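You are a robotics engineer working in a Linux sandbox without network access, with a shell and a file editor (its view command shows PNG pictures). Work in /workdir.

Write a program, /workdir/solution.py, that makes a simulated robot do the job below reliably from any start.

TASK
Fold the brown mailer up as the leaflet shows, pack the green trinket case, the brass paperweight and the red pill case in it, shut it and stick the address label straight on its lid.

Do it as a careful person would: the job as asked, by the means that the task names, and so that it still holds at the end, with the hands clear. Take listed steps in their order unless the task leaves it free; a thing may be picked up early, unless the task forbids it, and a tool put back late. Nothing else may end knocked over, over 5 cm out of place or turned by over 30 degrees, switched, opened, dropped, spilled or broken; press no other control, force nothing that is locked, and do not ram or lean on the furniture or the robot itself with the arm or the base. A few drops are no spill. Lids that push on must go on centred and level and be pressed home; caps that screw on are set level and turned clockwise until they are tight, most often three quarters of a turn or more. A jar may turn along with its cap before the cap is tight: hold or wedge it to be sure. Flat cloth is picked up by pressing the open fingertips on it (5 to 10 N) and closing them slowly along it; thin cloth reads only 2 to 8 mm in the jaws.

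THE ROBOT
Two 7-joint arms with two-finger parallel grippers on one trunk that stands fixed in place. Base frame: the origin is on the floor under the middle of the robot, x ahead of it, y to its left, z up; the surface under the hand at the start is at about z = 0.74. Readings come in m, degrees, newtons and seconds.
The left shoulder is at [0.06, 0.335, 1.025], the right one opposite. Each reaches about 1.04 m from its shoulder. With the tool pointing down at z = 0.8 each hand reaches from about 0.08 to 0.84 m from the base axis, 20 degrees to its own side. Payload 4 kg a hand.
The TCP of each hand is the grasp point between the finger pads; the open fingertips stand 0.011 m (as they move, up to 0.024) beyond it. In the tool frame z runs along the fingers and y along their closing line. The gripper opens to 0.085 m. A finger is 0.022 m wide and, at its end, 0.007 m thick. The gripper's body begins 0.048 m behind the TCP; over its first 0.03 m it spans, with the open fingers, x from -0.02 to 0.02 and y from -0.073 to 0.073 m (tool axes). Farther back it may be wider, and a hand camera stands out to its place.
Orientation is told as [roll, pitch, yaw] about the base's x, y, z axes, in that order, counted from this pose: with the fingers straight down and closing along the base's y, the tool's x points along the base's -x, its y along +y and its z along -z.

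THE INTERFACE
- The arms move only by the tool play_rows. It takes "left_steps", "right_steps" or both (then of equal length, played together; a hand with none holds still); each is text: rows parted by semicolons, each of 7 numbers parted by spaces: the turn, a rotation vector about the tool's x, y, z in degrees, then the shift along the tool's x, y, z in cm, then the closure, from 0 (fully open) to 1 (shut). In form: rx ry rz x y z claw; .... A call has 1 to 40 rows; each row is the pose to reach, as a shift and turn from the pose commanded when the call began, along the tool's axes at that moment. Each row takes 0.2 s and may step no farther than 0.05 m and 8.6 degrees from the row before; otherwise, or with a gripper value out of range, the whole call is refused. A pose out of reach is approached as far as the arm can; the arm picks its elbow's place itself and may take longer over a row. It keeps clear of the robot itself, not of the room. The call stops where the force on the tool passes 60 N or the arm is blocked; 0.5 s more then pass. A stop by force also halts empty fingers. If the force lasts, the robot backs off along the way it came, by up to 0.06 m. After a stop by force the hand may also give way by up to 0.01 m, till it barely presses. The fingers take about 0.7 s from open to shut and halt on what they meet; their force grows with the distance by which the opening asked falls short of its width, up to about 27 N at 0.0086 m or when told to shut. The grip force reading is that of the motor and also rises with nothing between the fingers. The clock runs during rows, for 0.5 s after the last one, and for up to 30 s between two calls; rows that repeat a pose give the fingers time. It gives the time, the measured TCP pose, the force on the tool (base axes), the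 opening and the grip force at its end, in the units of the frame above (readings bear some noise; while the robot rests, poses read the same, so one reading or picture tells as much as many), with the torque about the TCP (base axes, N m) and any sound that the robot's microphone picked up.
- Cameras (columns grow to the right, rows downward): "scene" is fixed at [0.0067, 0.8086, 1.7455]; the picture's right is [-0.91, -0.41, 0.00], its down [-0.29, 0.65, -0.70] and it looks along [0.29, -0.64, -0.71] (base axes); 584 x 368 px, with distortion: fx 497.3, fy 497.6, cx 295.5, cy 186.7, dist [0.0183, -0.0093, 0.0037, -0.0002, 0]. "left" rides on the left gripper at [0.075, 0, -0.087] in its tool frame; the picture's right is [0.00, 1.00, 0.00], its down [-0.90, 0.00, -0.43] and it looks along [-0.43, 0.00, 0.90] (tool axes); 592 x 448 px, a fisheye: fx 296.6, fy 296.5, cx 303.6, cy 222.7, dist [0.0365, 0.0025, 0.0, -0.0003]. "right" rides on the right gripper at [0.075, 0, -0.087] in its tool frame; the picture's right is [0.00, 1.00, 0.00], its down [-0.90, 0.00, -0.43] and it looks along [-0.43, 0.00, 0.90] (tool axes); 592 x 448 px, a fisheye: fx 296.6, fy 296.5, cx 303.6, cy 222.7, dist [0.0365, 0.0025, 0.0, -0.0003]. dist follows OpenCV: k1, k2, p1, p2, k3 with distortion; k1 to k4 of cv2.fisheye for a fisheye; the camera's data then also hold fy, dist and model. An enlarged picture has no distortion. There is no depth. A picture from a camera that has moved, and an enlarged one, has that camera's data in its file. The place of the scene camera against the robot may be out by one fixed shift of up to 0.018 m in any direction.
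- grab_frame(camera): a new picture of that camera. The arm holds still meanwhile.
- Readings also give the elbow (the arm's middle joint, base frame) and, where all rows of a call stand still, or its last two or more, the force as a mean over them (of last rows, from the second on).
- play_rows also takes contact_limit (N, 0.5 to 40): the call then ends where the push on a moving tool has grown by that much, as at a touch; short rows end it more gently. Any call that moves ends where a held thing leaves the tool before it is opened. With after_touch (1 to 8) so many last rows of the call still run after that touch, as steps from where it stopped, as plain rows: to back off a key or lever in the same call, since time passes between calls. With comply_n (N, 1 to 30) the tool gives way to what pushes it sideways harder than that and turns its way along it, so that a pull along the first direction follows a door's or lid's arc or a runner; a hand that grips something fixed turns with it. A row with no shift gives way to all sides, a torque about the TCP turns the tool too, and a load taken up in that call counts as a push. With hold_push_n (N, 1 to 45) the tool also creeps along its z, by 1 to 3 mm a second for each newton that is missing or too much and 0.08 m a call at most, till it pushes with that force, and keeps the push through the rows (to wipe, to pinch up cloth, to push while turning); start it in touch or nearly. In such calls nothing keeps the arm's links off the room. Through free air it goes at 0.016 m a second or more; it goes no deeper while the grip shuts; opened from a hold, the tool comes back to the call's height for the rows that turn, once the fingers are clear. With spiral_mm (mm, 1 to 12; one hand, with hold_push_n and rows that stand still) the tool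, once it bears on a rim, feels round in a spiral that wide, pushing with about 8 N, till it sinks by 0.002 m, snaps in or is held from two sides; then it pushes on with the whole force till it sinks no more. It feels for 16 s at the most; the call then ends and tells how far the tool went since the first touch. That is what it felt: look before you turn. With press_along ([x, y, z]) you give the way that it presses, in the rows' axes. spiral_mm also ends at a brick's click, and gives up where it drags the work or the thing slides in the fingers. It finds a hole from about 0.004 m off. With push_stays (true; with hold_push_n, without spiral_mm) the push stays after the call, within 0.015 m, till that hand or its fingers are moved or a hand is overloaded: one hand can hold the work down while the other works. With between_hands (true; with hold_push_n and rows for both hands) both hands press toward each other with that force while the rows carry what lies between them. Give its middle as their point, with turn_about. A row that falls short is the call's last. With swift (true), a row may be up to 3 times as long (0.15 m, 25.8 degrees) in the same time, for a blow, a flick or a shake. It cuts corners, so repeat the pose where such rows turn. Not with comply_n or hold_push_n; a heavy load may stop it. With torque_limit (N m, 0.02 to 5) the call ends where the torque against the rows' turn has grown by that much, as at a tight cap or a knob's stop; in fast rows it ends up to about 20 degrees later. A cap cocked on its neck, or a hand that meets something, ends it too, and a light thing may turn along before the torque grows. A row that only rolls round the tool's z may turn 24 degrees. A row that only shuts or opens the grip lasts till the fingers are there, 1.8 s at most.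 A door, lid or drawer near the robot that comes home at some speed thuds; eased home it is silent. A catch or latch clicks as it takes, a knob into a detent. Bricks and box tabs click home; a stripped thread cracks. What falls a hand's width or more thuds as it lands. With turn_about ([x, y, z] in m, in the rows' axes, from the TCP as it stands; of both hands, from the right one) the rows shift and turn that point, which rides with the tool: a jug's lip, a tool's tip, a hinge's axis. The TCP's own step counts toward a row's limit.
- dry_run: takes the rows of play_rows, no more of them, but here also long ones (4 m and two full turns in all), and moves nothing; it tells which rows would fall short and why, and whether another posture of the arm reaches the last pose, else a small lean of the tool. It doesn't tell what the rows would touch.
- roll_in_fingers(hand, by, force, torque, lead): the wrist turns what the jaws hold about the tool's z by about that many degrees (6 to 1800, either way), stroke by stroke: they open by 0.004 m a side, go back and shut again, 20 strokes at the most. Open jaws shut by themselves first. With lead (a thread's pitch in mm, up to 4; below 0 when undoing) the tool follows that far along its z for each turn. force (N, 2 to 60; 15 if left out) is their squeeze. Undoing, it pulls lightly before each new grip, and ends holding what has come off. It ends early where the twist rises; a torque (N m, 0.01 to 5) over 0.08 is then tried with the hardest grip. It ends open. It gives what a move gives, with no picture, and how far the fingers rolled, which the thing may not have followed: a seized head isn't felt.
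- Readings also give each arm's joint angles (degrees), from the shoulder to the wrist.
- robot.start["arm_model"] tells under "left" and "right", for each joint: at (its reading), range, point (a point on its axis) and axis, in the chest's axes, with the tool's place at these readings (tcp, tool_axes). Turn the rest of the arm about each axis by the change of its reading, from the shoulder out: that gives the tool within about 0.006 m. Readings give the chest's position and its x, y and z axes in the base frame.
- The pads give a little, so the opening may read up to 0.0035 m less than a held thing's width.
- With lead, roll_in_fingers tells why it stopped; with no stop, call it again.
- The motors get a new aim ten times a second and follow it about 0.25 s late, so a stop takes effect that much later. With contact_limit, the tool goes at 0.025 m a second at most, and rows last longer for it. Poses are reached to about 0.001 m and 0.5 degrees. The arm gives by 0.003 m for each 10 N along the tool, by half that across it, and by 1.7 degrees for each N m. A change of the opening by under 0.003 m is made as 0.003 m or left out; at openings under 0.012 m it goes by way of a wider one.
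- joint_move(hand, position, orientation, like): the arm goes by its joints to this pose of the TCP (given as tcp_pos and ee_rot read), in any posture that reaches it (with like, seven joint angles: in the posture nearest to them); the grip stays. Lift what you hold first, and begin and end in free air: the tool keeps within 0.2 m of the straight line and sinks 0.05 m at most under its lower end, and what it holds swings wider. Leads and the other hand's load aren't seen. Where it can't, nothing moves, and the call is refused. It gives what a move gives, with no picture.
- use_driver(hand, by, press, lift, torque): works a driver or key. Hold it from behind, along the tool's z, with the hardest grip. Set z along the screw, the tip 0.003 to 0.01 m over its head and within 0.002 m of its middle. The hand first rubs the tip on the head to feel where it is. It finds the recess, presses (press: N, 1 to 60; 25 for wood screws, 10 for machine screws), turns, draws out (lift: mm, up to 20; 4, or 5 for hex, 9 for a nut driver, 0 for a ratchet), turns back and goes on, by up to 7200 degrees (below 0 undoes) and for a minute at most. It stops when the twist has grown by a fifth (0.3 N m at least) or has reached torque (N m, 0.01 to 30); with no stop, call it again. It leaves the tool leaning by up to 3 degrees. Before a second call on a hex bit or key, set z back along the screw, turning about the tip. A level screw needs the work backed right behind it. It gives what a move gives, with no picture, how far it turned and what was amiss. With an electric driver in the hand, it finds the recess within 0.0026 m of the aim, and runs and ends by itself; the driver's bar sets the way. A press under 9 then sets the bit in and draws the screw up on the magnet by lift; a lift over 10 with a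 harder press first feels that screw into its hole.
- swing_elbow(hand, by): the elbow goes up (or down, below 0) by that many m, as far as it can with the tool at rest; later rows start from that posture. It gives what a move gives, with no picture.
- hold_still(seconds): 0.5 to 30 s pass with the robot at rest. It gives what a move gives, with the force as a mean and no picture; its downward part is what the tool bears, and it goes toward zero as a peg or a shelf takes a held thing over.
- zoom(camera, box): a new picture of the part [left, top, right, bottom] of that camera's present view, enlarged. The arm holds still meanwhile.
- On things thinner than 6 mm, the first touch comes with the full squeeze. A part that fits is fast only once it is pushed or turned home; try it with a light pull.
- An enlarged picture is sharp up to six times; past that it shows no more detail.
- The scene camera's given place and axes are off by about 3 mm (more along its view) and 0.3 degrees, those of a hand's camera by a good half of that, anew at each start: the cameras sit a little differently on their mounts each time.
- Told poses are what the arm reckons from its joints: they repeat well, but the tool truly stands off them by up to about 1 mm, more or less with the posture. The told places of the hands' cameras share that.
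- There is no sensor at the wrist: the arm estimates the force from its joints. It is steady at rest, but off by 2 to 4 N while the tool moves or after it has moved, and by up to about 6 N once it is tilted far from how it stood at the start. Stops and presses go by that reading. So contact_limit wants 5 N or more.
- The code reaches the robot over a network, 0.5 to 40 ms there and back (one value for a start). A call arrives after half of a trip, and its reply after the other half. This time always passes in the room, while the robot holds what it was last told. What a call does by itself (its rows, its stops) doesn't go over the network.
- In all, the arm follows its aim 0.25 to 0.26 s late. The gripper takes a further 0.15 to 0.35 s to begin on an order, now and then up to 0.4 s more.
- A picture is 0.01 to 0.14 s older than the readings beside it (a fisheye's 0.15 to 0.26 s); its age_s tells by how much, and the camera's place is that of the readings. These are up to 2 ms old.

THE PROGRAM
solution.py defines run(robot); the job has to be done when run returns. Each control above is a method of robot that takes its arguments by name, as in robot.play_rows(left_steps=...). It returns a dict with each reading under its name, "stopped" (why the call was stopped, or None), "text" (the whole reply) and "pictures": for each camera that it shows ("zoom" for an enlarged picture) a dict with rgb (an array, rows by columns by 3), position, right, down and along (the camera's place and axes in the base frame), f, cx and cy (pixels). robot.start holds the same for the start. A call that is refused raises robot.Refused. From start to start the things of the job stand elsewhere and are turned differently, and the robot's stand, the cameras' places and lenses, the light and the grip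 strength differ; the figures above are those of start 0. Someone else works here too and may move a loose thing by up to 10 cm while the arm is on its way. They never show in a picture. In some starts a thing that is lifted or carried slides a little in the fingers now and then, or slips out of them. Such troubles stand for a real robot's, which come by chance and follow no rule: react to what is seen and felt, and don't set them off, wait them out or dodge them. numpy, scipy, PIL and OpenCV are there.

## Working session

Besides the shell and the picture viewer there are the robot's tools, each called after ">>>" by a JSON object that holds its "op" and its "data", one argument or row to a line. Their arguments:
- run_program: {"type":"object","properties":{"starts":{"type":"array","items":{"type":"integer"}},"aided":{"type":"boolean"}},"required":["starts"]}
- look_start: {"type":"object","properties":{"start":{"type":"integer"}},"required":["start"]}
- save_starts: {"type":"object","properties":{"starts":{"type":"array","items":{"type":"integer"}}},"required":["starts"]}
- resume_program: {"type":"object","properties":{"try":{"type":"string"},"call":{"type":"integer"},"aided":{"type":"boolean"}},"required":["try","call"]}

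Start 0 reads:
clock: 0.0
left_tcp_pos: [0.4358, 0.1466, 1.0817]
left_ee_rot: [-0.1, 0.0, 0.2]
left_force: [0.0, 0.0, 0.0]
left_moment: [0.0, 0.0, 0.0]
left_gripper_width: 0.0853
left_gripper_force: 0.2
left_joint angles: [0.3, 18.1, -35.9, 81.8, 10.5, 83.4, 143.8]
left_elbow: [0.187, 0.3362, 1.4258]
right_tcp_pos: [0.4825, -0.2501, 1.0313]
right_ee_rot: [0.1, -0.1, 0.0]
right_force: [0.0, 0.0, 0.0]
right_moment: [0.0, 0.0, 0.0]
right_gripper_width: 0.0853
right_gripper_force: 0.0
right_joint angles: [-33.1, 36.8, -76.8, 86.7, 35.9, 84.7, 135.7]
right_elbow: [0.2619, -0.474, 1.3651]
chest position: [0.0001, -0.0, 1.0247]
chest axes: [[1.0, 0.0004, 0.0], [-0.0004, 1.0, 0.0], [0.0, 0.0, 1.0]]
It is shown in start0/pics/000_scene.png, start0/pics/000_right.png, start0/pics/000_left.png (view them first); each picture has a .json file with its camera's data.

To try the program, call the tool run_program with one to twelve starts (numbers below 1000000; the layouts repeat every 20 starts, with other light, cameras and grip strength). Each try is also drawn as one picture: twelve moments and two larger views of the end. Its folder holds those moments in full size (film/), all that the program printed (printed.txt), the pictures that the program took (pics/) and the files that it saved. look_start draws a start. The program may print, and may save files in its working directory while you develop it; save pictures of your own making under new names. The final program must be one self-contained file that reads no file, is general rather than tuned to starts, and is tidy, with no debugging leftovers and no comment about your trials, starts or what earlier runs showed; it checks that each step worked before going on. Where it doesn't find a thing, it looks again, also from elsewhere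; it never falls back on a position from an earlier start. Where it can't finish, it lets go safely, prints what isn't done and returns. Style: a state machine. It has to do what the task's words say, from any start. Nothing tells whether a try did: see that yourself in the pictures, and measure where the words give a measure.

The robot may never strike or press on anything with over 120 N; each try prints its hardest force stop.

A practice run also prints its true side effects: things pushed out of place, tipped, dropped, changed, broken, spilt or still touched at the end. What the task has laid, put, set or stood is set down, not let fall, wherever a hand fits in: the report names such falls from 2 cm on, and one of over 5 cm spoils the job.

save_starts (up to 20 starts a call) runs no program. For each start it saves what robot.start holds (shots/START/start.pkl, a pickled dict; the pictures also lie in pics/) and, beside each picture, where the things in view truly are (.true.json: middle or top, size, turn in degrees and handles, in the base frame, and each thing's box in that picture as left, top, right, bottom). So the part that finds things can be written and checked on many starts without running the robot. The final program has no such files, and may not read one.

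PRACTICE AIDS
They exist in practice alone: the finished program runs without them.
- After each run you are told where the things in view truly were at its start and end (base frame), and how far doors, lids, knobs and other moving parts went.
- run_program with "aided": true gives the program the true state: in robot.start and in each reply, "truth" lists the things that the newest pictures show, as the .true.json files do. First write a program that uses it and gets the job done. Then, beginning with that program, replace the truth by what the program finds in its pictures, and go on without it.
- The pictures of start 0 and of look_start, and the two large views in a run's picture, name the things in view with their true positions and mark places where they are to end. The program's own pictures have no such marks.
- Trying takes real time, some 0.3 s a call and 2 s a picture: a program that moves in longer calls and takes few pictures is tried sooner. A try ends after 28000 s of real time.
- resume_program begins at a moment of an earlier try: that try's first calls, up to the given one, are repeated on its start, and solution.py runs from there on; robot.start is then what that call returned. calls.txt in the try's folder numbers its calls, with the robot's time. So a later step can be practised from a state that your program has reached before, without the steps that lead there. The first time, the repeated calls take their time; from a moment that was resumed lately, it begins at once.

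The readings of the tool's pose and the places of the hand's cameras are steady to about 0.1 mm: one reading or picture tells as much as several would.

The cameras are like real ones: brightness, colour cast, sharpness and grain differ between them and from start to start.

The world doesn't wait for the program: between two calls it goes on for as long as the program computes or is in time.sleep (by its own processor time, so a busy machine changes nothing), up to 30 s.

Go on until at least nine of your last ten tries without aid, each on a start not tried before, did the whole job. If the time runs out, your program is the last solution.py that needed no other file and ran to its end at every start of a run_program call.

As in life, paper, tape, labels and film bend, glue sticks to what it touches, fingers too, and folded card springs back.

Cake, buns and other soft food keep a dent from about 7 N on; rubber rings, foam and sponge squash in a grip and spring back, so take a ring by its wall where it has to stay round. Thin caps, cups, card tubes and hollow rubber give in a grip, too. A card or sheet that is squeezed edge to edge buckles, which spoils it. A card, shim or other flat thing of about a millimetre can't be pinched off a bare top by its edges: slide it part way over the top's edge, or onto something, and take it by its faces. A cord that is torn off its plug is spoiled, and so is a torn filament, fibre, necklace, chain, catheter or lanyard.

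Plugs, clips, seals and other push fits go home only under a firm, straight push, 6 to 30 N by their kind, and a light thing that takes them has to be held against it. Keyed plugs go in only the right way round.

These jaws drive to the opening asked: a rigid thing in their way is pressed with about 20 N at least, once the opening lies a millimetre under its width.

```bash
cd /workdir; ls -laR . | head -50; cat start0/pics/*.json; nproc; free -g; python3 -c "import cv2, scipy, numpy; print(cv2.__version__, scipy.__version__, numpy.__version__)"
```

```text
.:
total 16
drwxr-xr-x  4 agent agent 4096 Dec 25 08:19 .
drwxr-xr-x 22 root  root  4096 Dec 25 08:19 ..
drwxr-xr-x  2 agent agent 4096 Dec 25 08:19 pics
drwxr-xr-x  3 agent agent 4096 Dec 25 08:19 start0

./pics:
total 8
drwxr-xr-x 2 agent agent 4096 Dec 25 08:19 .
drwxr-xr-x 4 agent agent 4096 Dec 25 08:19 ..

./start0:
total 12
drwxr-xr-x 3 agent agent 4096 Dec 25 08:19 .
drwxr-xr-x 4 agent agent 4096 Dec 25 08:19 ..
drwxr-xr-x 2 agent agent 4096 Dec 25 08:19 pics

./start0/pics:
total 1180
drwxr-xr-x 2 agent agent   4096 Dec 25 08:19 .
drwxr-xr-x 3 agent agent   4096 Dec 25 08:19 ..
-rw-r--r-- 1 agent agent    269 Jan  1  1970 000_left.json
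-rw-r--r-- 1 agent agent 427789 Jan  1  1970 000_left.png
-rw-r--r-- 1 agent agent    267 Jan  1  1970 000_right.json
-rw-r--r-- 1 agent agent 398234 Jan  1  1970 000_right.png
-rw-r--r-- 1 agent agent    277 Jan  1  1970 000_scene.json
-rw-r--r-- 1 agent agent 352536 Jan  1  1970 000_scene.png
{"position": [0.361, 0.1457, 1.1694], "right": [-0.0019, 1.0, -0.0024], "down": [0.9021, 0.0028, 0.4315], "along": [0.4315, -0.0013, -0.9022], "f": 296.6, "cx": 303.6, "cy": 222.7, "fy": 296.5, "dist": [0.0365, 0.0025, 0.0, -0.0003], "model": "fisheye", "age_s": 0.196}{"position": [0.4067, -0.25, 1.1172], "right": [0.0012, 1.0, 0.0011], "down": [0.9014, -0.0016, 0.4329], "along": [0.4329, 0.0005, -0.9014], "f": 296.6, "cx": 303.6, "cy": 222.7, "fy": 296.5, "dist": [0.0365, 0.0025, 0.0, -0.0003], "model": "fisheye", "age_s": 0.193}{"position": [0.0067, 0.8086, 1.7455], "right": [-0.913, -0.4079, 0.0], "down": [-0.2898, 0.6486, -0.7038], "along": [0.2871, -0.6425, -0.7104], "f": 497.3, "cx": 295.5, "cy": 186.7, "fy": 497.6, "dist": [0.0183, -0.0093, 0.0037, -0.0002, 0], "model": "radial", "age_s": 0.035}2
               total        used        free      shared  buff/cache   available
Mem:               3           0           3           0           0           3
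Swap:              0           0           0
4.12.0 1.16.1 2.3.5
```

View /workdir/start0/pics/000_scene.png

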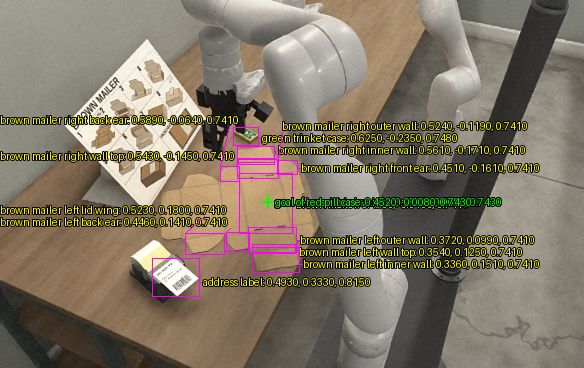

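View /workdir/start0/pics/000_left.png

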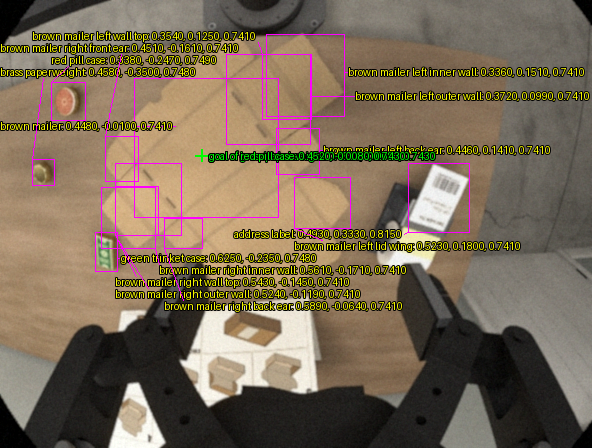

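View /workdir/start0/pics/000_right.png

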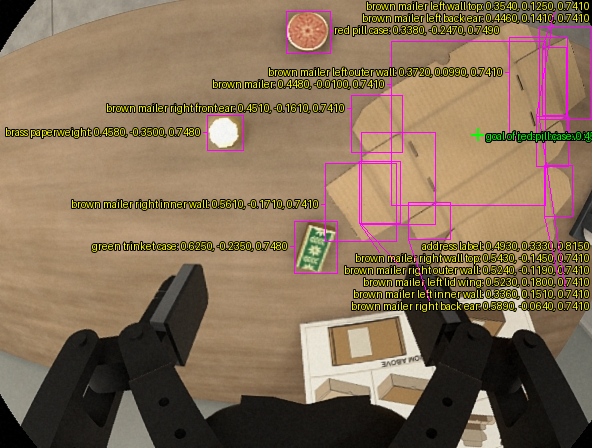

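>>> {"op": "save_starts", "data": {
  "starts": [0,1,2,3,4,5,6,7,8,9,10,11,12,13,14,15,16,17,18,19]
}}

```text
shots/0: start.pkl, pics/000_scene.true.json, pics/000_right.true.json, pics/000_left.true.json
shots/1: start.pkl, pics/000_scene.true.json, pics/000_right.true.json, pics/000_left.true.json
shots/2: start.pkl, pics/000_scene.true.json, pics/000_right.true.json, pics/000_left.true.json
shots/3: start.pkl, pics/000_scene.true.json, pics/000_right.true.json, pics/000_left.true.json
shots/4: start.pkl, pics/000_scene.true.json, pics/000_right.true.json, pics/000_left.true.json
shots/5: start.pkl, pics/000_scene.true.json, pics/000_right.true.json, pics/000_left.true.json
shots/6: start.pkl, pics/000_scene.true.json, pics/000_right.true.json, pics/000_left.true.json
shots/7: start.pkl, pics/000_scene.true.json, pics/000_right.true.json, pics/000_left.true.json
shots/8: start.pkl, pics/000_scene.true.json, pics/000_right.true.json, pics/000_left.true.json
shots/9: start.pkl, pics/000_scene.true.json, pics/000_right.true.json, pics/000_left.true.json
shots/10: start.pkl, pics/000_scene.true.json, pics/000_right.true.json, pics/000_left.true.json
shots/11: start.pkl, pics/000_scene.true.json, pics/000_right.true.json, pics/000_left.true.json
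shots/12: start.pkl, pics/000_scene.true.json, pics/000_right.true.json, pics/000_left.true.json
shots/13: start.pkl, pics/000_scene.true.json, pics/000_right.true.json, pics/000_left.true.json
shots/14: start.pkl, pics/000_scene.true.json, pics/000_right.true.json, pics/000_left.true.json
shots/15: start.pkl, pics/000_scene.true.json, pics/000_right.true.json, pics/000_left.true.json
shots/16: start.pkl, pics/000_scene.true.json, pics/000_right.true.json, pics/000_left.true.json
shots/17: start.pkl, pics/000_scene.true.json, pics/000_right.true.json, pics/000_left.true.json
shots/18: start.pkl, pics/000_scene.true.json, pics/000_right.true.json, pics/000_left.true.json
shots/19: start.pkl, pics/000_scene.true.json, pics/000_right.true.json, pics/000_left.true.json
```

```bash
cd /workdir; ls shots/0 shots/0/pics; python3 -c "
import json,pickle
d=json.load(open('shots/0/pics/000_left.true.json'))
print(type(d))
for t in (d if isinstance(d,list) else d.items()): print(t)
s=pickle.load(open('shots/0/start.pkl','rb'))
for k,v in s.items():
    if k!='pictures': print(k,v)
    else: print({c:list(p.keys()) for c,p in v.items()})
"
```

```text
shots/0:
pics
start.pkl

shots/0/pics:
000_left.json
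000_left.png
000_left.true.json
000_right.json
000_right.png
000_right.true.json
000_scene.json
000_scene.png
000_scene.true.json
<class 'dict'>
('time_s', 0.0)
('things', [{'name': 'brown mailer', 'centre': [0.448, -0.01, 0.741], 'size': [0.206, 0.113, 0.003], 'yaw': -55.0, 'tilt': 0, 'foot_top_z': [0.74, 0.743], 'box': [134, 78, 278, 217]}, {'name': 'green trinket case', 'centre': [0.625, -0.235, 0.748], 'size': [0.04, 0.072, 0.017], 'yaw': 74.0, 'tilt': 0, 'foot_top_z': [0.74, 0.757], 'box': [95, 232, 117, 271]}, {'name': 'brown mailer inside', 'top': [0.452, -0.008, 0.743], 'size': [0.162, 0.086], 'yaw': -55.0}, {'name': 'brass paperweight', 'centre': [0.458, -0.35, 0.748], 'size': [0.044, 0.044, 0.017], 'yaw': -109.0, 'tilt': 0, 'foot_top_z': [0.74, 0.757], 'box': [32, 159, 54, 185]}, {'name': 'red pill case', 'centre': [0.338, -0.247, 0.749], 'size': [0.048, 0.048, 0.018], 'yaw': 55.0, 'tilt': 0, 'foot_top_z': [0.74, 0.758], 'box': [51, 82, 85, 120]}, {'name': 'address label', 'centre': [0.493, 0.333, 0.815], 'size': [0.06, 0.084, 0.0], 'yaw': -107.0, 'tilt': 0, 'foot_top_z': [0.814, 0.816], 'box': [408, 163, 469, 232]}, {'name': 'brown mailer right front ear', 'centre': [0.451, -0.161, 0.741], 'handles': [[0.465, -0.174, 0.741]], 'moves': 'turns', 'axis': [-0.82, -0.57, 0.0], 'pivot': [0.435, -0.141, 0.741], 'now': -0.0, 'shut_open': [90.0, 0.0], 'box': [105, 136, 138, 181]}, {'name': 'brown mailer right inner wall', 'centre': [0.561, -0.171, 0.741], 'handles': [[0.573, -0.188, 0.741]], 'moves': 'turns', 'axis': [-0.82, -0.57, 0.0], 'pivot': [0.545, -0.148, 0.741], 'now': 0.0, 'shut_open': [90.0, 0.0], 'box': [101, 187, 155, 248]}, {'name': 'brown mailer right wall top', 'centre': [0.543, -0.145, 0.741], 'moves': 'turns', 'axis': [-0.82, -0.57, 0.0], 'pivot': [0.541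, -0.142, 0.741], 'now': 0.0, 'shut_open': [90.0, 0.0], 'box': [115, 186, 158, 235]}, {'name': 'brown mailer right outer wall', 'centre': [0.524, -0.119, 0.741], 'moves': 'turns', 'axis': [-0.82, -0.57, 0.0], 'pivot': [0.507, -0.095, 0.741], 'now': -0.0, 'shut_open': [90.0, 0.0], 'box': [115, 163, 181, 235]}, {'name': 'brown mailer left back ear', 'centre': [0.446, 0.141, 0.741], 'handles': [[0.431, 0.154, 0.741]], 'moves': 'turns', 'axis': [0.82, 0.57, 0.0], 'pivot': [0.462, 0.121, 0.741], 'now': 0.0, 'shut_open': [90.0, 0.0], 'box': [276, 128, 319, 174]}, {'name': 'brown mailer left outer wall', 'centre': [0.372, 0.099, 0.741], 'moves': 'turns', 'axis': [0.82, 0.57, 0.0], 'pivot': [0.389, 0.075, 0.741], 'now': -0.0, 'shut_open': [90.0, 0.0], 'box': [226, 54, 310, 144]}, {'name': 'brown mailer left wall top', 'centre': [0.354, 0.125, 0.741], 'moves': 'turns', 'axis': [0.82, 0.57, 0.0], 'pivot': [0.356, 0.122, 0.741], 'now': 0.0, 'shut_open': [90.0, 0.0], 'box': [262, 54, 311, 119]}, {'name': 'brown mailer left lid wing', 'centre': [0.523, 0.18, 0.741], 'handles': [[0.522, 0.203, 0.741]], 'moves': 'turns', 'axis': [0.82, 0.57, 0.0], 'pivot': [0.533, 0.162, 0.741], 'now': 0.0, 'shut_open': [90.0, 0.0], 'box': [294, 177, 350, 228]}, {'name': 'brown mailer left inner wall', 'centre': [0.336, 0.151, 0.741], 'handles': [[0.324, 0.168, 0.741]], 'moves': 'turns', 'axis': [0.82, 0.57, 0.0], 'pivot': [0.352, 0.128, 0.741], 'now': 0.0, 'shut_open': [90.0, 0.0], 'box': [266, 34, 344, 116]}, {'name': 'brown mailer right back ear', 'centre': [0.589, -0.064, 0.741], 'handles': [[0.597, -0.082, 0.741]], 'moves': 'turns', 'axis': [-0.82, -0.57, 0.0], 'pivot': [0.576, -0.043, 0.741], 'now': 0.0, 'shut_open': [90.0, 0.0], 'box': [164, 218, 202, 248]}])
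stopped None
text clock: 0.0
left_tcp_pos: [0.4358, 0.1466, 1.0817]
left_ee_rot: [-0.1, 0.0, 0.2]
left_force: [0.0, 0.0, 0.0]
left_moment: [0.0, 0.0, 0.0]
left_gripper_width: 0.0853
left_gripper_force: 0.2
left_joint angles: [0.3, 18.1, -35.9, 81.8, 10.5, 83.4, 143.8]
left_elbow: [0.187, 0.3362, 1.4258]
right_tcp_pos: [0.4825, -0.2501, 1.0313]
right_ee_rot: [0.1, -0.1, 0.0]
right_force: [0.0, 0.0, 0.0]
right_moment: [0.0, 0.0, 0.0]
right_gripper_width: 0.0853
right_gripper_force: 0.0
right_joint angles: [-33.1, 36.8, -76.8, 86.7, 35.9, 84.7, 135.7]
right_elbow: [0.2619, -0.474, 1.3651]
chest position: [0.0001, -0.0, 1.0247]
chest axes: [[1.0, 0.0004, 0.0], [-0.0004, 1.0, 0.0], [0.0, 0.0, 1.0]]
clock 0.0
left_tcp_pos [0.4358, 0.1466, 1.0817]
left_ee_rot [-0.1, 0.0, 0.2]
left_force [0.0, 0.0, 0.0]
left_moment [0.0, 0.0, 0.0]
left_gripper_width 0.0853
left_gripper_force 0.2
left_joint angles [0.3, 18.1, -35.9, 81.8, 10.5, 83.4, 143.8]
left_elbow [0.187, 0.3362, 1.4258]
right_tcp_pos [0.4825, -0.2501, 1.0313]
right_ee_rot [0.1, -0.1, 0.0]
right_force [0.0, 0.0, 0.0]
right_moment [0.0, 0.0, 0.0]
right_gripper_width 0.0853
right_gripper_force 0.0
right_joint angles [-33.1, 36.8, -76.8, 86.7, 35.9, 84.7, 135.7]
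right_elbow [0.2619, -0.474, 1.3651]
chest position [0.0001, -0.0, 1.0247]
chest axes [[1.0, 0.0004, 0.0], [-0.0004, 1.0, 0.0], [0.0, 0.0, 1.0]]
{'scene': ['position', 'right', 'down', 'along', 'f', 'cx', 'cy', 'fy', 'dist', 'model', 'age_s', 'rgb'], 'right': ['position', 'right', 'down', 'along', 'f', 'cx', 'cy', 'fy', 'dist', 'model', 'age_s', 'rgb'], 'left': ['position', 'right', 'down', 'along', 'f', 'cx', 'cy', 'fy', 'dist', 'model', 'age_s', 'rgb']}
arm_model {'left': {'at': [0.29, 18.1, -35.88, 81.84, 10.48, 83.38, 143.83], 'range': [[-175.0, 175.0], [-126.0, 126.0], [-175.0, 175.0], [2.0, 145.0], [-175.0, 175.0], [-117.0, 117.0], [-175.0, 175.0]], 'point': [[0.06, 0.33, -0.1284], [0.06, 0.3354, 0.0], [0.1254, 0.3414, 0.2], [0.1872, 0.3359, 0.4011], [0.3511, 0.209, 0.3784], [0.4361, 0.147, 0.3663], [0.436, 0.1466, 0.1988]], 'axis': [[0.0, 0.0, -1.0], [0.0051, 1.0, 0.0], [0.3107, -0.0016, 0.9505], [0.5612, 0.8074, -0.1821], [0.8035, -0.5843, -0.1144], [0.588, 0.8089, -0.0015], [-0.0001, -0.0017, -1.0]], 'slides': [False, False, False, False, False, False, False], 'tcp': [0.436, 0.1463, 0.0568], 'tool_axes': [[-1.0, -0.0027, 0.0001], [-0.0027, 1.0, -0.0017], [-0.0001, -0.0017, -1.0]]}, 'right': {'at': [-33.13, 36.83, -76.84, 86.67, 35.89, 84.71, 135.65], 'range': [[-175.0, 175.0], [-126.0, 126.0], [-175.0, 175.0], [2.0, 145.0], [-175.0, 175.0], [-117.0, 117.0], [-175.0, 175.0]], 'point': [[0.06, -0.33, -0.1284], [0.0571, -0.3345, 0.0], [0.1592, -0.4088, 0.1684], [0.2614, -0.4738, 0.3405], [0.4066, -0.3248, 0.3255], [0.482, -0.251, 0.316], [0.4822, -0.2506, 0.1485]], 'axis': [[0.0, 0.0, 1.0], [0.5465, 0.8374, 0.0], [-0.502, 0.3276, -0.8004], [-0.5283, 0.6166, 0.5837], [-0.7128, -0.6956, 0.0898], [-0.6985, 0.7157, -0.0001], [-0.0018, -0.0016, 1.0]], 'slides': [False,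 False, False, False, False, False, False], 'tcp': [0.4825, -0.2504, 0.0065], 'tool_axes': [[-1.0, 0.0008, -0.0018], [0.0008, 1.0, 0.0016], [0.0018, 0.0016, -1.0]]}}
```

```bash
cd /workdir; python3 -c "
import json,pickle
for s in range(20):
    T={}
    for c in ['scene','left','right']:
        d=json.load(open(f'shots/{s}/pics/000_{c}.true.json'))
        for t in d['things']: T[t['name']]=t
    st=pickle.load(open(f'shots/{s}/start.pkl','rb'))
    print('---',s, st['left_tcp_pos'], st['right_tcp_pos'], st['chest position'], st['pictures']['scene']['position'],st['pictures']['scene']['rgb'].shape, st['pictures']['left']['rgb'].shape)
    for n,t in T.items():
        if 'size' in t: print('  ',n,t.get('centre',t.get('top')),t['size'],t['yaw'])
"
python3 -c "
import cv2,numpy as np,pickle
ims=[]
for s in range(20):
    st=pickle.load(open(f'shots/{s}/start.pkl','rb'))
    im=cv2.resize(st['pictures']['scene']['rgb'],(480,302))[:,:,::-1].copy()
    cv2.putText(im,str(s),(5,25),0,0.9,(0,0,255),2)
    ims.append(im)
cv2.imwrite('m_scene.png',np.vstack([np.hstack(ims[i*4:i*4+4]) for i in range(5)]))
"
```

```text
--- 0 [0.4358, 0.1466, 1.0817] [0.4825, -0.2501, 1.0313] [0.0001, -0.0, 1.0247] [0.0067 0.8086 1.7455] (368, 584, 3) (448, 592, 3)
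   brown mailer [0.448, -0.01, 0.741] [0.206, 0.113, 0.003] -55.0
   green trinket case [0.625, -0.235, 0.748] [0.04, 0.072, 0.017] 74.0
   brown mailer inside [0.452, -0.008, 0.743] [0.162, 0.086] -55.0
   brass paperweight [0.458, -0.35, 0.748] [0.044, 0.044, 0.017] -109.0
   red pill case [0.338, -0.247, 0.749] [0.048, 0.048, 0.018] 55.0
   address label [0.493, 0.333, 0.815] [0.06, 0.084, 0.0] -107.0
--- 1 [0.5179, 0.1639, 1.032] [0.46, -0.2905, 1.0502] [-0.0, -0.0001, 1.0248] [0.4179 0.6645 1.4808] (368, 584, 3) (448, 592, 3)
   brown mailer [0.406, -0.052, 0.741] [0.206, 0.113, 0.003] -90.0
   green trinket case [0.683, -0.174, 0.748] [0.04, 0.072, 0.017] -156.0
   brown mailer inside [0.41, -0.052, 0.743] [0.162, 0.086] -90.0
   brass paperweight [0.533, -0.248, 0.748] [0.044, 0.044, 0.017] -153.0
   red pill case [0.405, -0.363, 0.749] [0.048, 0.048, 0.018] 32.0
   address label [0.468, 0.31, 0.815] [0.06, 0.084, 0.0] -89.0
   label dispenser [0.543, 0.31, 0.782] [0.084, 0.125, 0.084] -89.0
--- 2 [0.5156, 0.2641, 0.9792] [0.4917, -0.232, 0.9875] [-0.0, -0.0001, 1.0247] [ 0.1055 -0.3785  1.6754] (368, 584, 3) (448, 592, 3)
   brown mailer [0.436, 0.076, 0.741] [0.206, 0.113, 0.003] -61.0
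   green trinket case [0.383, -0.179, 0.748] [0.04, 0.072, 0.017] 96.0
   brown mailer inside [0.439, 0.078, 0.743] [0.162, 0.086] -61.0
   brass paperweight [0.556, -0.254, 0.748] [0.044, 0.044, 0.017] 69.0
   red pill case [0.648, -0.172, 0.749] [0.048, 0.048, 0.018] -112.0
   address label [0.35, 0.4, 0.815] [0.06, 0.084, 0.0] -94.0
   label dispenser [0.424, 0.395, 0.782] [0.084, 0.125, 0.084] -94.0
--- 3 [0.5364, 0.0873, 0.9879] [0.5593, -0.2834, 0.9799] [-0.0, -0.0, 1.0246] [0.1882 0.7233 1.4012] (368, 584, 3) (448, 592, 3)
   brown mailer [0.332, 0.047, 0.741] [0.206, 0.113, 0.003] -92.0
   green trinket case [0.315, -0.329, 0.748] [0.04, 0.072, 0.017] -136.0
   brown mailer inside [0.336, 0.047, 0.743] [0.162, 0.086] -92.0
   brass paperweight [0.491, -0.197, 0.748] [0.044, 0.044, 0.017] -27.0
   red pill case [0.426, -0.308, 0.749] [0.048, 0.048, 0.018] 145.0
   address label [0.465, 0.299, 0.815] [0.06, 0.084, 0.0] -53.0
   mailer leaflet [0.811, 0.137, 0.873] [0.42, 0.193, 0.265] -97.0
   label dispenser [0.524, 0.344, 0.782] [0.084, 0.125, 0.084] -53.0
--- 4 [0.4821, 0.2504, 1.0333] [0.4459, -0.1119, 1.0639] [0.0001, 0.0001, 1.0247] [ 0.237  -0.494   1.5297] (368, 584, 3) (448, 592, 3)
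   brown mailer [0.432, 0.124, 0.741] [0.206, 0.113, 0.003] -81.0
   green trinket case [0.651, -0.071, 0.748] [0.04, 0.072, 0.017] -139.0
   brown mailer inside [0.436, 0.125, 0.743] [0.162, 0.086] -81.0
   brass paperweight [0.337, -0.184, 0.748] [0.044, 0.044, 0.017] -6.0
   red pill case [0.502, -0.138, 0.749] [0.048, 0.048, 0.018] -131.0
   address label [0.354, 0.39, 0.815] [0.06, 0.084, 0.0] -62.0
   label dispenser [0.42, 0.424, 0.782] [0.084, 0.125, 0.084] -62.0
--- 5 [0.3746, 0.0407, 1.0534] [0.5376, -0.3222, 0.9871] [-0.0002, -0.0001, 1.0247] [0.4315 0.5666 1.6505] (368, 584, 3) (448, 592, 3)
   brown mailer [0.472, -0.053, 0.741] [0.206, 0.113, 0.003] -66.0
   green trinket case [0.578, -0.313, 0.748] [0.04, 0.072, 0.017] -72.0
   brown mailer inside [0.476, -0.051, 0.743] [0.162, 0.086] -66.0
   brass paperweight [0.416, -0.333, 0.748] [0.044, 0.044, 0.017] -119.0
   red pill case [0.374, -0.231, 0.749] [0.048, 0.048, 0.018] 150.0
   address label [0.396, 0.278, 0.815] [0.06, 0.084, 0.0] -77.0
--- 6 [0.5222, 0.1502, 1.0182] [0.4484, -0.3067, 1.0711] [-0.0, 0.0001, 1.0248] [0.3133 0.9938 1.4772] (368, 584, 3) (448, 592, 3)
   brown mailer [0.388, 0.025, 0.741] [0.206, 0.113, 0.003] -86.0
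   green trinket case [0.677, -0.188, 0.748] [0.04, 0.072, 0.017] -4.0
   brown mailer inside [0.392, 0.025, 0.743] [0.162, 0.086] -86.0
   brass paperweight [0.372, -0.3, 0.748] [0.044, 0.044, 0.017] 105.0
   red pill case [0.564, -0.233, 0.749] [0.048, 0.048, 0.018] -105.0
   address label [0.563, 0.235, 0.815] [0.06, 0.084, 0.0] -112.0
   label dispenser [0.632, 0.208, 0.782] [0.084, 0.125, 0.084] -112.0
--- 7 [0.4538, 0.0776, 1.0645] [0.4715, -0.2709, 1.0809] [0.0001, 0.0, 1.0247] [0.3946 0.6916 1.458 ] (368, 584, 3) (448, 592, 3)
   brown mailer [0.498, -0.06, 0.741] [0.206, 0.113, 0.003] -53.0
   green trinket case [0.715, -0.242, 0.748] [0.04, 0.072, 0.017] 90.0
   brown mailer inside [0.501, -0.058, 0.743] [0.162, 0.086] -53.0
   brass paperweight [0.496, -0.298, 0.748] [0.044, 0.044, 0.017] -66.0
   red pill case [0.388, -0.33, 0.749] [0.048, 0.048, 0.018] 95.0
   address label [0.611, 0.217, 0.815] [0.06, 0.084, 0.0] -60.0
--- 8 [0.4365, 0.3243, 1.0743] [0.5333, -0.1027, 0.9807] [-0.0001, 0.0001, 1.0247] [ 0.5052 -0.8041  1.39  ] (368, 584, 3) (448, 592, 3)
   brown mailer [0.413, 0.182, 0.741] [0.206, 0.113, 0.003] -90.0
   green trinket case [0.634, -0.057, 0.748] [0.04, 0.072, 0.017] 89.0
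   brown mailer inside [0.417, 0.182, 0.743] [0.162, 0.086] -90.0
   brass paperweight [0.473, -0.144, 0.748] [0.044, 0.044, 0.017] -174.0
   red pill case [0.368, -0.26, 0.749] [0.048, 0.048, 0.018] -77.0
   address label [0.483, 0.411, 0.815] [0.06, 0.084, 0.0] -97.0
   label dispenser [0.557, 0.401, 0.782] [0.084, 0.125, 0.084] -97.0
--- 9 [0.5332, 0.1058, 0.9952] [0.5087, -0.3674, 1.0465] [-0.0, 0.0, 1.0249] [0.4384 0.7544 1.3424] (368, 584, 3) (448, 592, 3)
   brown mailer [0.556, 0.016, 0.741] [0.206, 0.113, 0.003] -83.0
   green trinket case [0.613, -0.249, 0.748] [0.04, 0.072, 0.017] 177.0
   brown mailer inside [0.56, 0.016, 0.743] [0.162, 0.086] -83.0
   brass paperweight [0.493, -0.382, 0.748] [0.044, 0.044, 0.017] 173.0
   red pill case [0.401, -0.332, 0.749] [0.048, 0.048, 0.018] -101.0
   address label [0.634, 0.314, 0.815] [0.06, 0.084, 0.0] -105.0
   label dispenser [0.706, 0.295, 0.782] [0.084, 0.125, 0.084] -105.0
--- 10 [0.3733, 0.0468, 1.0445] [0.5075, -0.3518, 0.9925] [-0.0002, 0.0, 1.0247] [0.5156 0.4011 1.587 ] (368, 584, 3) (448, 592, 3)
   brown mailer [0.538, -0.006, 0.741] [0.206, 0.113, 0.003] -101.0
   green trinket case [0.665, -0.27, 0.748] [0.04, 0.072, 0.017] -66.0
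   brown mailer inside [0.542, -0.007, 0.743] [0.162, 0.086] -101.0
   brass paperweight [0.525, -0.457, 0.748] [0.044, 0.044, 0.017] -92.0
   red pill case [0.476, -0.336, 0.749] [0.048, 0.048, 0.018] -20.0
   address label [0.642, 0.188, 0.815] [0.06, 0.084, 0.0] -64.0
--- 11 [0.5422, -0.036, 1.0613] [0.4283, -0.4582, 1.0565] [-0.0001, -0.0001, 1.0248] [ 0.1047 -1.4701  1.8139] (368, 584, 3) (448, 592, 3)
   brown mailer [0.536, -0.157, 0.741] [0.206, 0.113, 0.003] -85.0
   green trinket case [0.54, -0.479, 0.748] [0.04, 0.072, 0.017] -130.0
   brown mailer inside [0.54, -0.157, 0.743] [0.162, 0.086] -85.0
   brass paperweight [0.651, -0.48, 0.748] [0.044, 0.044, 0.017] -11.0
   red pill case [0.409, -0.388, 0.749] [0.048, 0.048, 0.018] -131.0
   address label [0.652, 0.113, 0.815] [0.06, 0.084, 0.0] -88.0
--- 12 [0.5169, 0.1659, 1.023] [0.4706, -0.2734, 1.0101] [0.0, 0.0, 1.0246] [ 0.5171 -0.7049  1.5484] (368, 584, 3) (448, 592, 3)
   brown mailer [0.473, -0.004, 0.741] [0.206, 0.113, 0.003] -103.0
   green trinket case [0.748, -0.225, 0.748] [0.04, 0.072, 0.017] 125.0
   brown mailer inside [0.477, -0.005, 0.743] [0.162, 0.086] -103.0
   brass paperweight [0.552, -0.42, 0.748] [0.044, 0.044, 0.017] 144.0
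   red pill case [0.379, -0.263, 0.749] [0.048, 0.048, 0.018] 3.0
   address label [0.642, 0.205, 0.815] [0.06, 0.084, 0.0] -120.0
   label dispenser [0.707, 0.168, 0.782] [0.084, 0.125, 0.084] -120.0
--- 13 [0.5083, 0.1929, 1.048] [0.4874, -0.2402, 0.9898] [0.0002, 0.0001, 1.0247] [0.2341 0.6671 1.5225] (368, 584, 3) (448, 592, 3)
   brown mailer [0.565, 0.031, 0.741] [0.206, 0.113, 0.003] -83.0
   green trinket case [0.709, -0.298, 0.748] [0.04, 0.072, 0.017] -13.0
   brown mailer inside [0.569, 0.032, 0.743] [0.162, 0.086] -83.0
   brass paperweight [0.616, -0.246, 0.748] [0.044, 0.044, 0.017] 73.0
   red pill case [0.436, -0.376, 0.749] [0.048, 0.048, 0.018] 5.0
   address label [0.605, 0.348, 0.815] [0.06, 0.084, 0.0] -113.0
   label dispenser [0.674, 0.319, 0.782] [0.084, 0.125, 0.084] -113.0
--- 14 [0.4311, 0.1595, 1.0803] [0.4636, -0.2839, 1.0773] [-0.0001, -0.0, 1.025] [ 0.3769 -1.0048  1.5776] (368, 584, 3) (448, 592, 3)
   brown mailer [0.45, 0.023, 0.741] [0.206, 0.113, 0.003] -109.0
   green trinket case [0.466, -0.235, 0.748] [0.04, 0.072, 0.017] -173.0
   brown mailer inside [0.453, 0.022, 0.743] [0.162, 0.086] -109.0
   brass paperweight [0.539, -0.324, 0.748] [0.044, 0.044, 0.017] 31.0
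   red pill case [0.718, -0.199, 0.749] [0.048, 0.048, 0.018] 92.0
   address label [0.635, 0.259, 0.815] [0.06, 0.084, 0.0] -77.0
--- 15 [0.5324, 0.1095, 1.0198] [0.4892, -0.2371, 1.012] [0.0001, 0.0001, 1.0248] [ 0.1205 -0.6931  1.3183] (368, 584, 3) (448, 592, 3)
   brown mailer [0.482, 0.016, 0.741] [0.206, 0.113, 0.003] -90.0
   green trinket case [0.529, -0.37, 0.748] [0.04, 0.072, 0.017] -72.0
   brown mailer inside [0.486, 0.016, 0.743] [0.162, 0.086] -90.0
   brass paperweight [0.67, -0.165, 0.748] [0.044, 0.044, 0.017] -21.0
   red pill case [0.392, -0.294, 0.749] [0.048, 0.048, 0.018] -93.0
   address label [0.564, 0.278, 0.815] [0.06, 0.084, 0.0] -63.0
--- 16 [0.3754, 0.0346, 1.0318] [0.489, -0.3192, 0.9905] [0.0001, 0.0002, 1.0247] [-0.3316 -1.6996  2.1106] (368, 584, 3) (448, 592, 3)
   brown mailer [0.486, -0.059, 0.741] [0.206, 0.113, 0.003] -73.0
   green trinket case [0.63, -0.354, 0.748] [0.04, 0.072, 0.017] -19.0
   brown mailer inside [0.49, -0.058, 0.743] [0.162, 0.086] -73.0
   brass paperweight [0.518, -0.333, 0.748] [0.044, 0.044, 0.017] -115.0
   red pill case [0.417, -0.387, 0.749] [0.048, 0.048, 0.018] -171.0
   address label [0.563, 0.251, 0.815] [0.06, 0.084, 0.0] -73.0
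--- 17 [0.4526, 0.0834, 1.0341] [0.5686, -0.3724, 0.994] [-0.0001, -0.0001, 1.0249] [0.1146 0.7098 1.4245] (368, 584, 3) (448, 592, 3)
   brown mailer [0.465, -0.03, 0.741] [0.206, 0.113, 0.003] -80.0
   green trinket case [0.428, -0.292, 0.748] [0.04, 0.072, 0.017] 169.0
   brown mailer inside [0.469, -0.029, 0.743] [0.162, 0.086] -80.0
   brass paperweight [0.452, -0.435, 0.748] [0.044, 0.044, 0.017] 36.0
   red pill case [0.613, -0.27, 0.749] [0.048, 0.048, 0.018] -16.0
   address label [0.355, 0.284, 0.815] [0.06, 0.084, 0.0] -108.0
   label dispenser [0.426, 0.261, 0.782] [0.084, 0.125, 0.084] -108.0
--- 18 [0.5093, 0.1884, 0.9801] [0.4888, -0.238, 1.0479] [0.0, 0.0, 1.0249] [0.4327 0.7154 1.464 ] (368, 584, 3) (448, 592, 3)
   brown mailer [0.475, 0.024, 0.741] [0.206, 0.113, 0.003] -68.0
   green trinket case [0.379, -0.287, 0.748] [0.04, 0.072, 0.017] -149.0
   brown mailer inside [0.479, 0.026, 0.743] [0.162, 0.086] -68.0
   brass paperweight [0.534, -0.294, 0.748] [0.044, 0.044, 0.017] -129.0
   red pill case [0.712, -0.218, 0.749] [0.048, 0.048, 0.018] 133.0
   address label [0.646, 0.291, 0.815] [0.06, 0.084, 0.0] -83.0
   label dispenser [0.719, 0.3, 0.782] [0.084, 0.125, 0.084] -83.0
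--- 19 [0.3762, 0.0135, 1.004] [0.4879, -0.3931, 1.0369] [0.0002, -0.0001, 1.0247] [0.433  0.5611 1.5041] (368, 584, 3) (448, 592, 3)
   brown mailer [0.436, -0.073, 0.741] [0.206, 0.113, 0.003] -59.0
   green trinket case [0.565, -0.316, 0.748] [0.04, 0.072, 0.017] 148.0
   brown mailer inside [0.44, -0.071, 0.743] [0.162, 0.086] -59.0
   brass paperweight [0.482, -0.383, 0.748] [0.044, 0.044, 0.017] -82.0
   red pill case [0.585, -0.408, 0.749] [0.048, 0.048, 0.018] -179.0
   address label [0.495, 0.23, 0.815] [0.06, 0.084, 0.0] -105.0
```

View /workdir/m_scene.png

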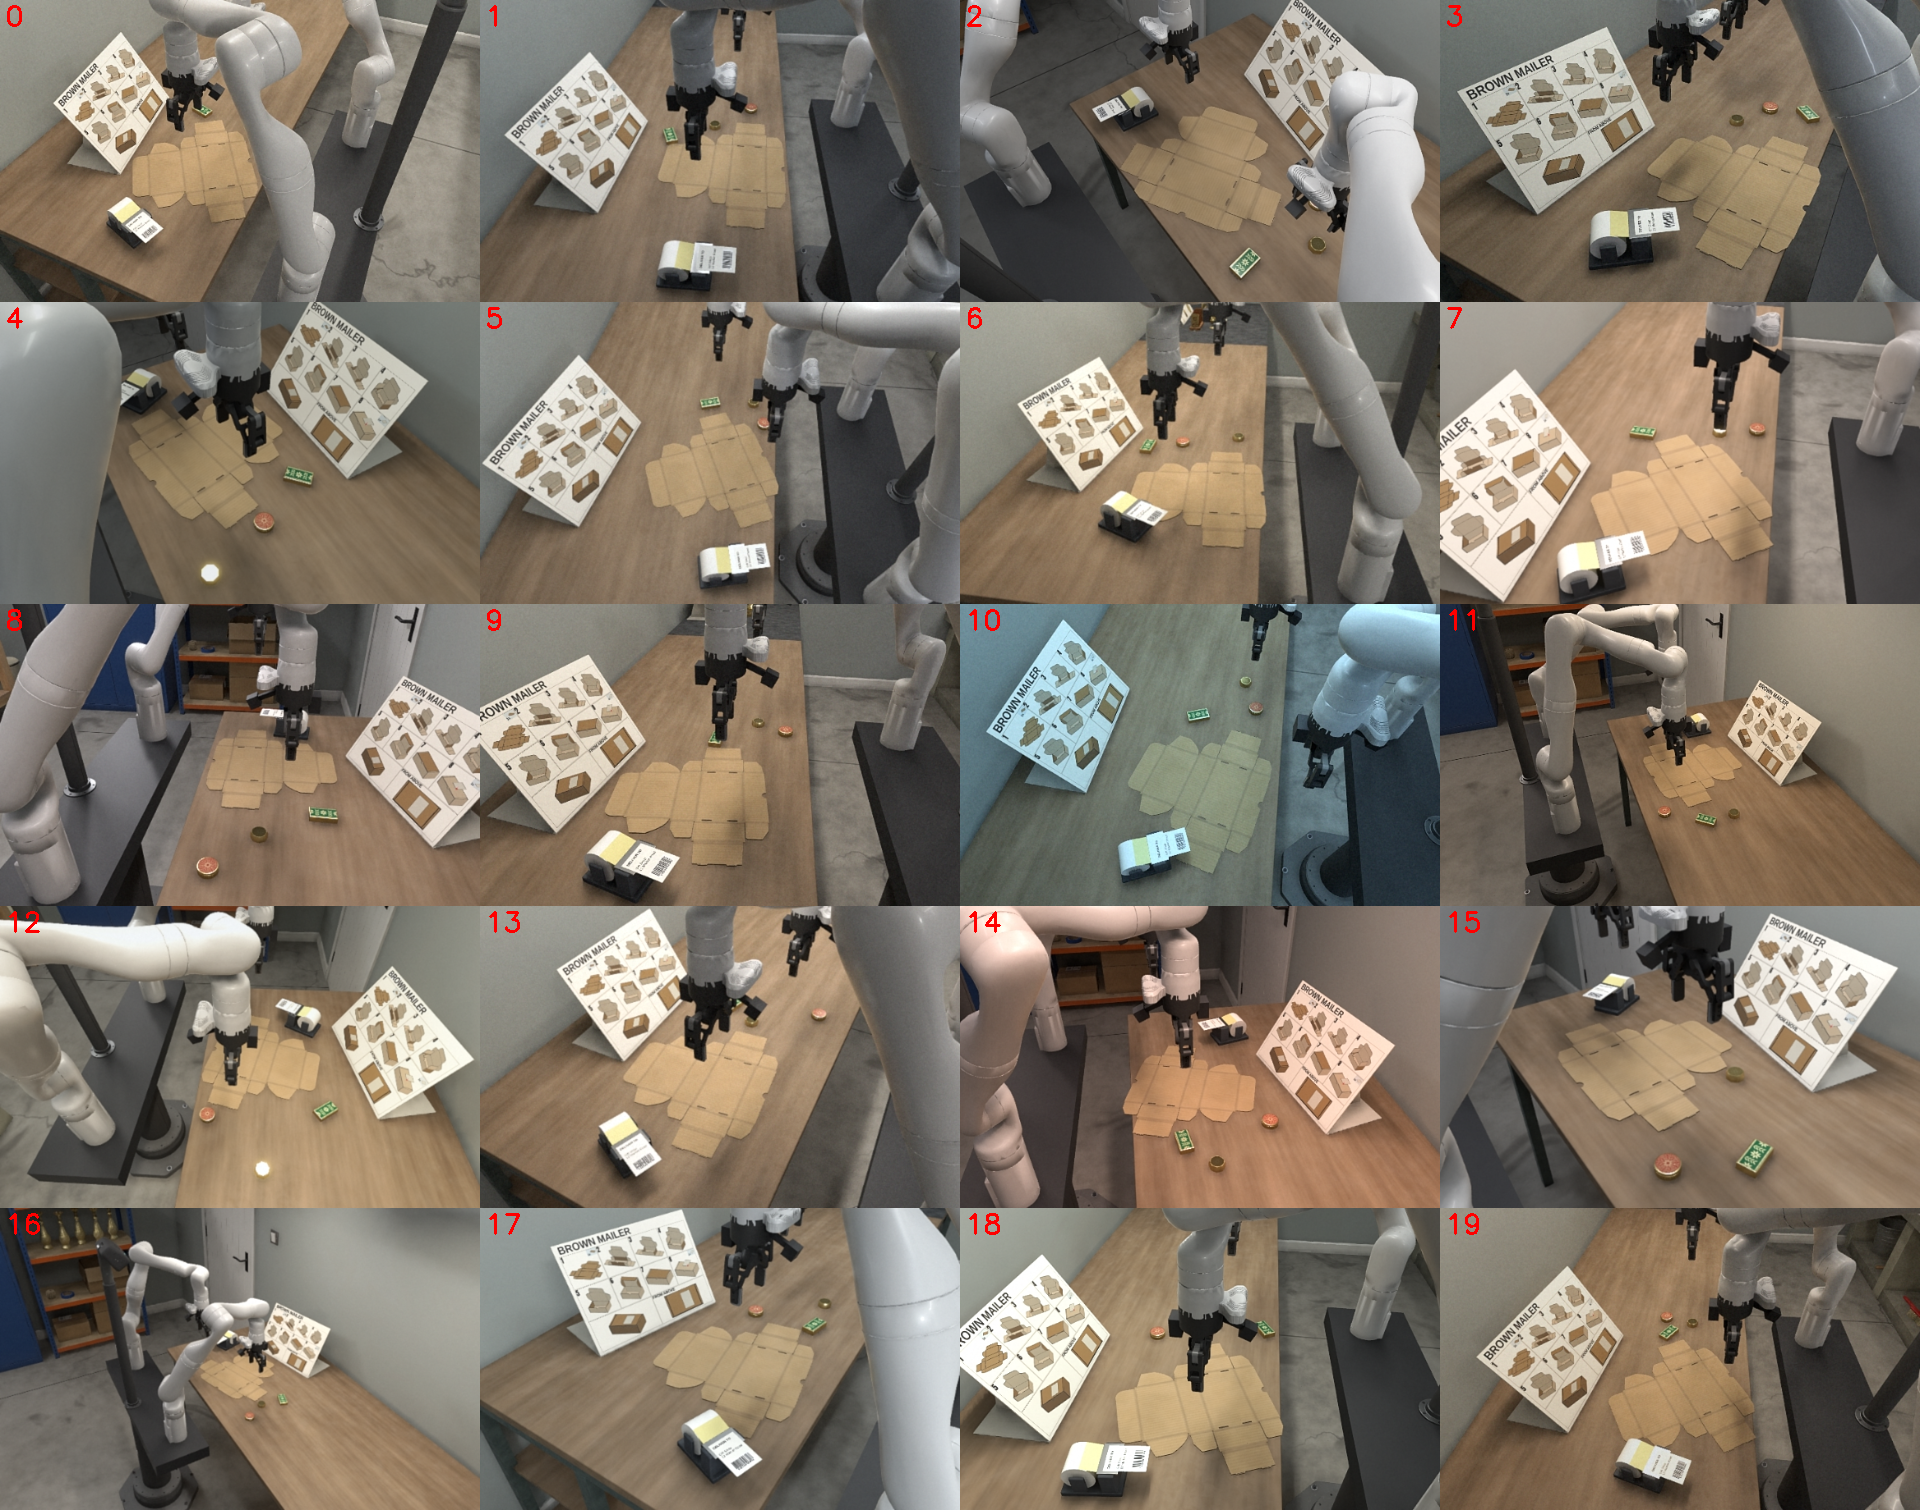

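```bash
mkdir -p /workdir/dev && cd /workdir && cat > dev/base.py <<'EOF'
import numpy as np, cv2, json, pickle
from scipy.spatial.transform import Rotation as Rot, Slerp
R0 = np.diag([-1.0, 1.0, -1.0])
def rpy2R(rpy):
    return Rot.from_euler('xyz', rpy, degrees=True).as_matrix() @ R0
def R2rpy(R):
    return Rot.from_matrix(R @ R0.T).as_euler('xyz', degrees=True)
def rot(axis, deg):
    a = np.array({'x':(1,0,0),'y':(0,1,0),'z':(0,0,1)}[axis] if isinstance(axis,str) else axis, float)
    return Rot.from_rotvec(a/np.linalg.norm(a)*np.radians(deg)).as_matrix()
def save(name, pic):
    cv2.imwrite(name+'.png', pic['rgb'][:, :, ::-1])
    pickle.dump(pic, open(name+'.pkl','wb'))
EOF
cat dev/base.py > solution.py; cat >> solution.py <<'EOF'
def run(robot):
    print(robot.start.get('truth'))
    r = robot.joint_move(hand='right', position=[0.35,-0.45,1.05], orientation=[0,0,0])
    print(r['text'])
    r = robot.joint_move(hand='left', position=[0.42,0.05,1.0], orientation=[0,0,0])
    print(r['text'])
    r = robot.grab_frame(camera='left'); save('top', r['pictures']['left'])
    print(r['text'], r.keys())
    r = robot.zoom(camera='left', box=[100,20,500,320]); save('topzoom', r['pictures']['zoom'])
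    print(r['text'], {k:v for k,v in r['pictures']['zoom'].items() if k!='rgb'}, r['pictures']['zoom']['rgb'].shape)
    r = robot.joint_move(hand='left', position=[0.55,0.1,1.0], orientation=[0,-45,0])
    r = robot.grab_frame(camera='left'); save('leaf', r['pictures']['left'])
    r = robot.grab_frame(camera='scene'); save('scene', r['pictures']['scene'])
    for i,b in enumerate([[10,60,150,160],[120,50,270,160],[40,120,190,230],[130,100,280,210],[60,160,220,260]]):
        r = robot.zoom(camera='scene', box=b); save('z%d'%i, r['pictures']['zoom'])
    r = robot.play_rows(left_steps='0 0 0 0 0 1 0; 0 0 0 0 0 2 1;0 0 0 0 0 2 1')
    print(r['text'], r.keys(), r['pictures'].keys())
    r = robot.dry_run(left_steps='0 0 0 0 0 1 0; 0 0 0 0 0 2 1;0 0 0 -80 0 2 1')
    print(r)
EOF
```

```text
(no output)
```

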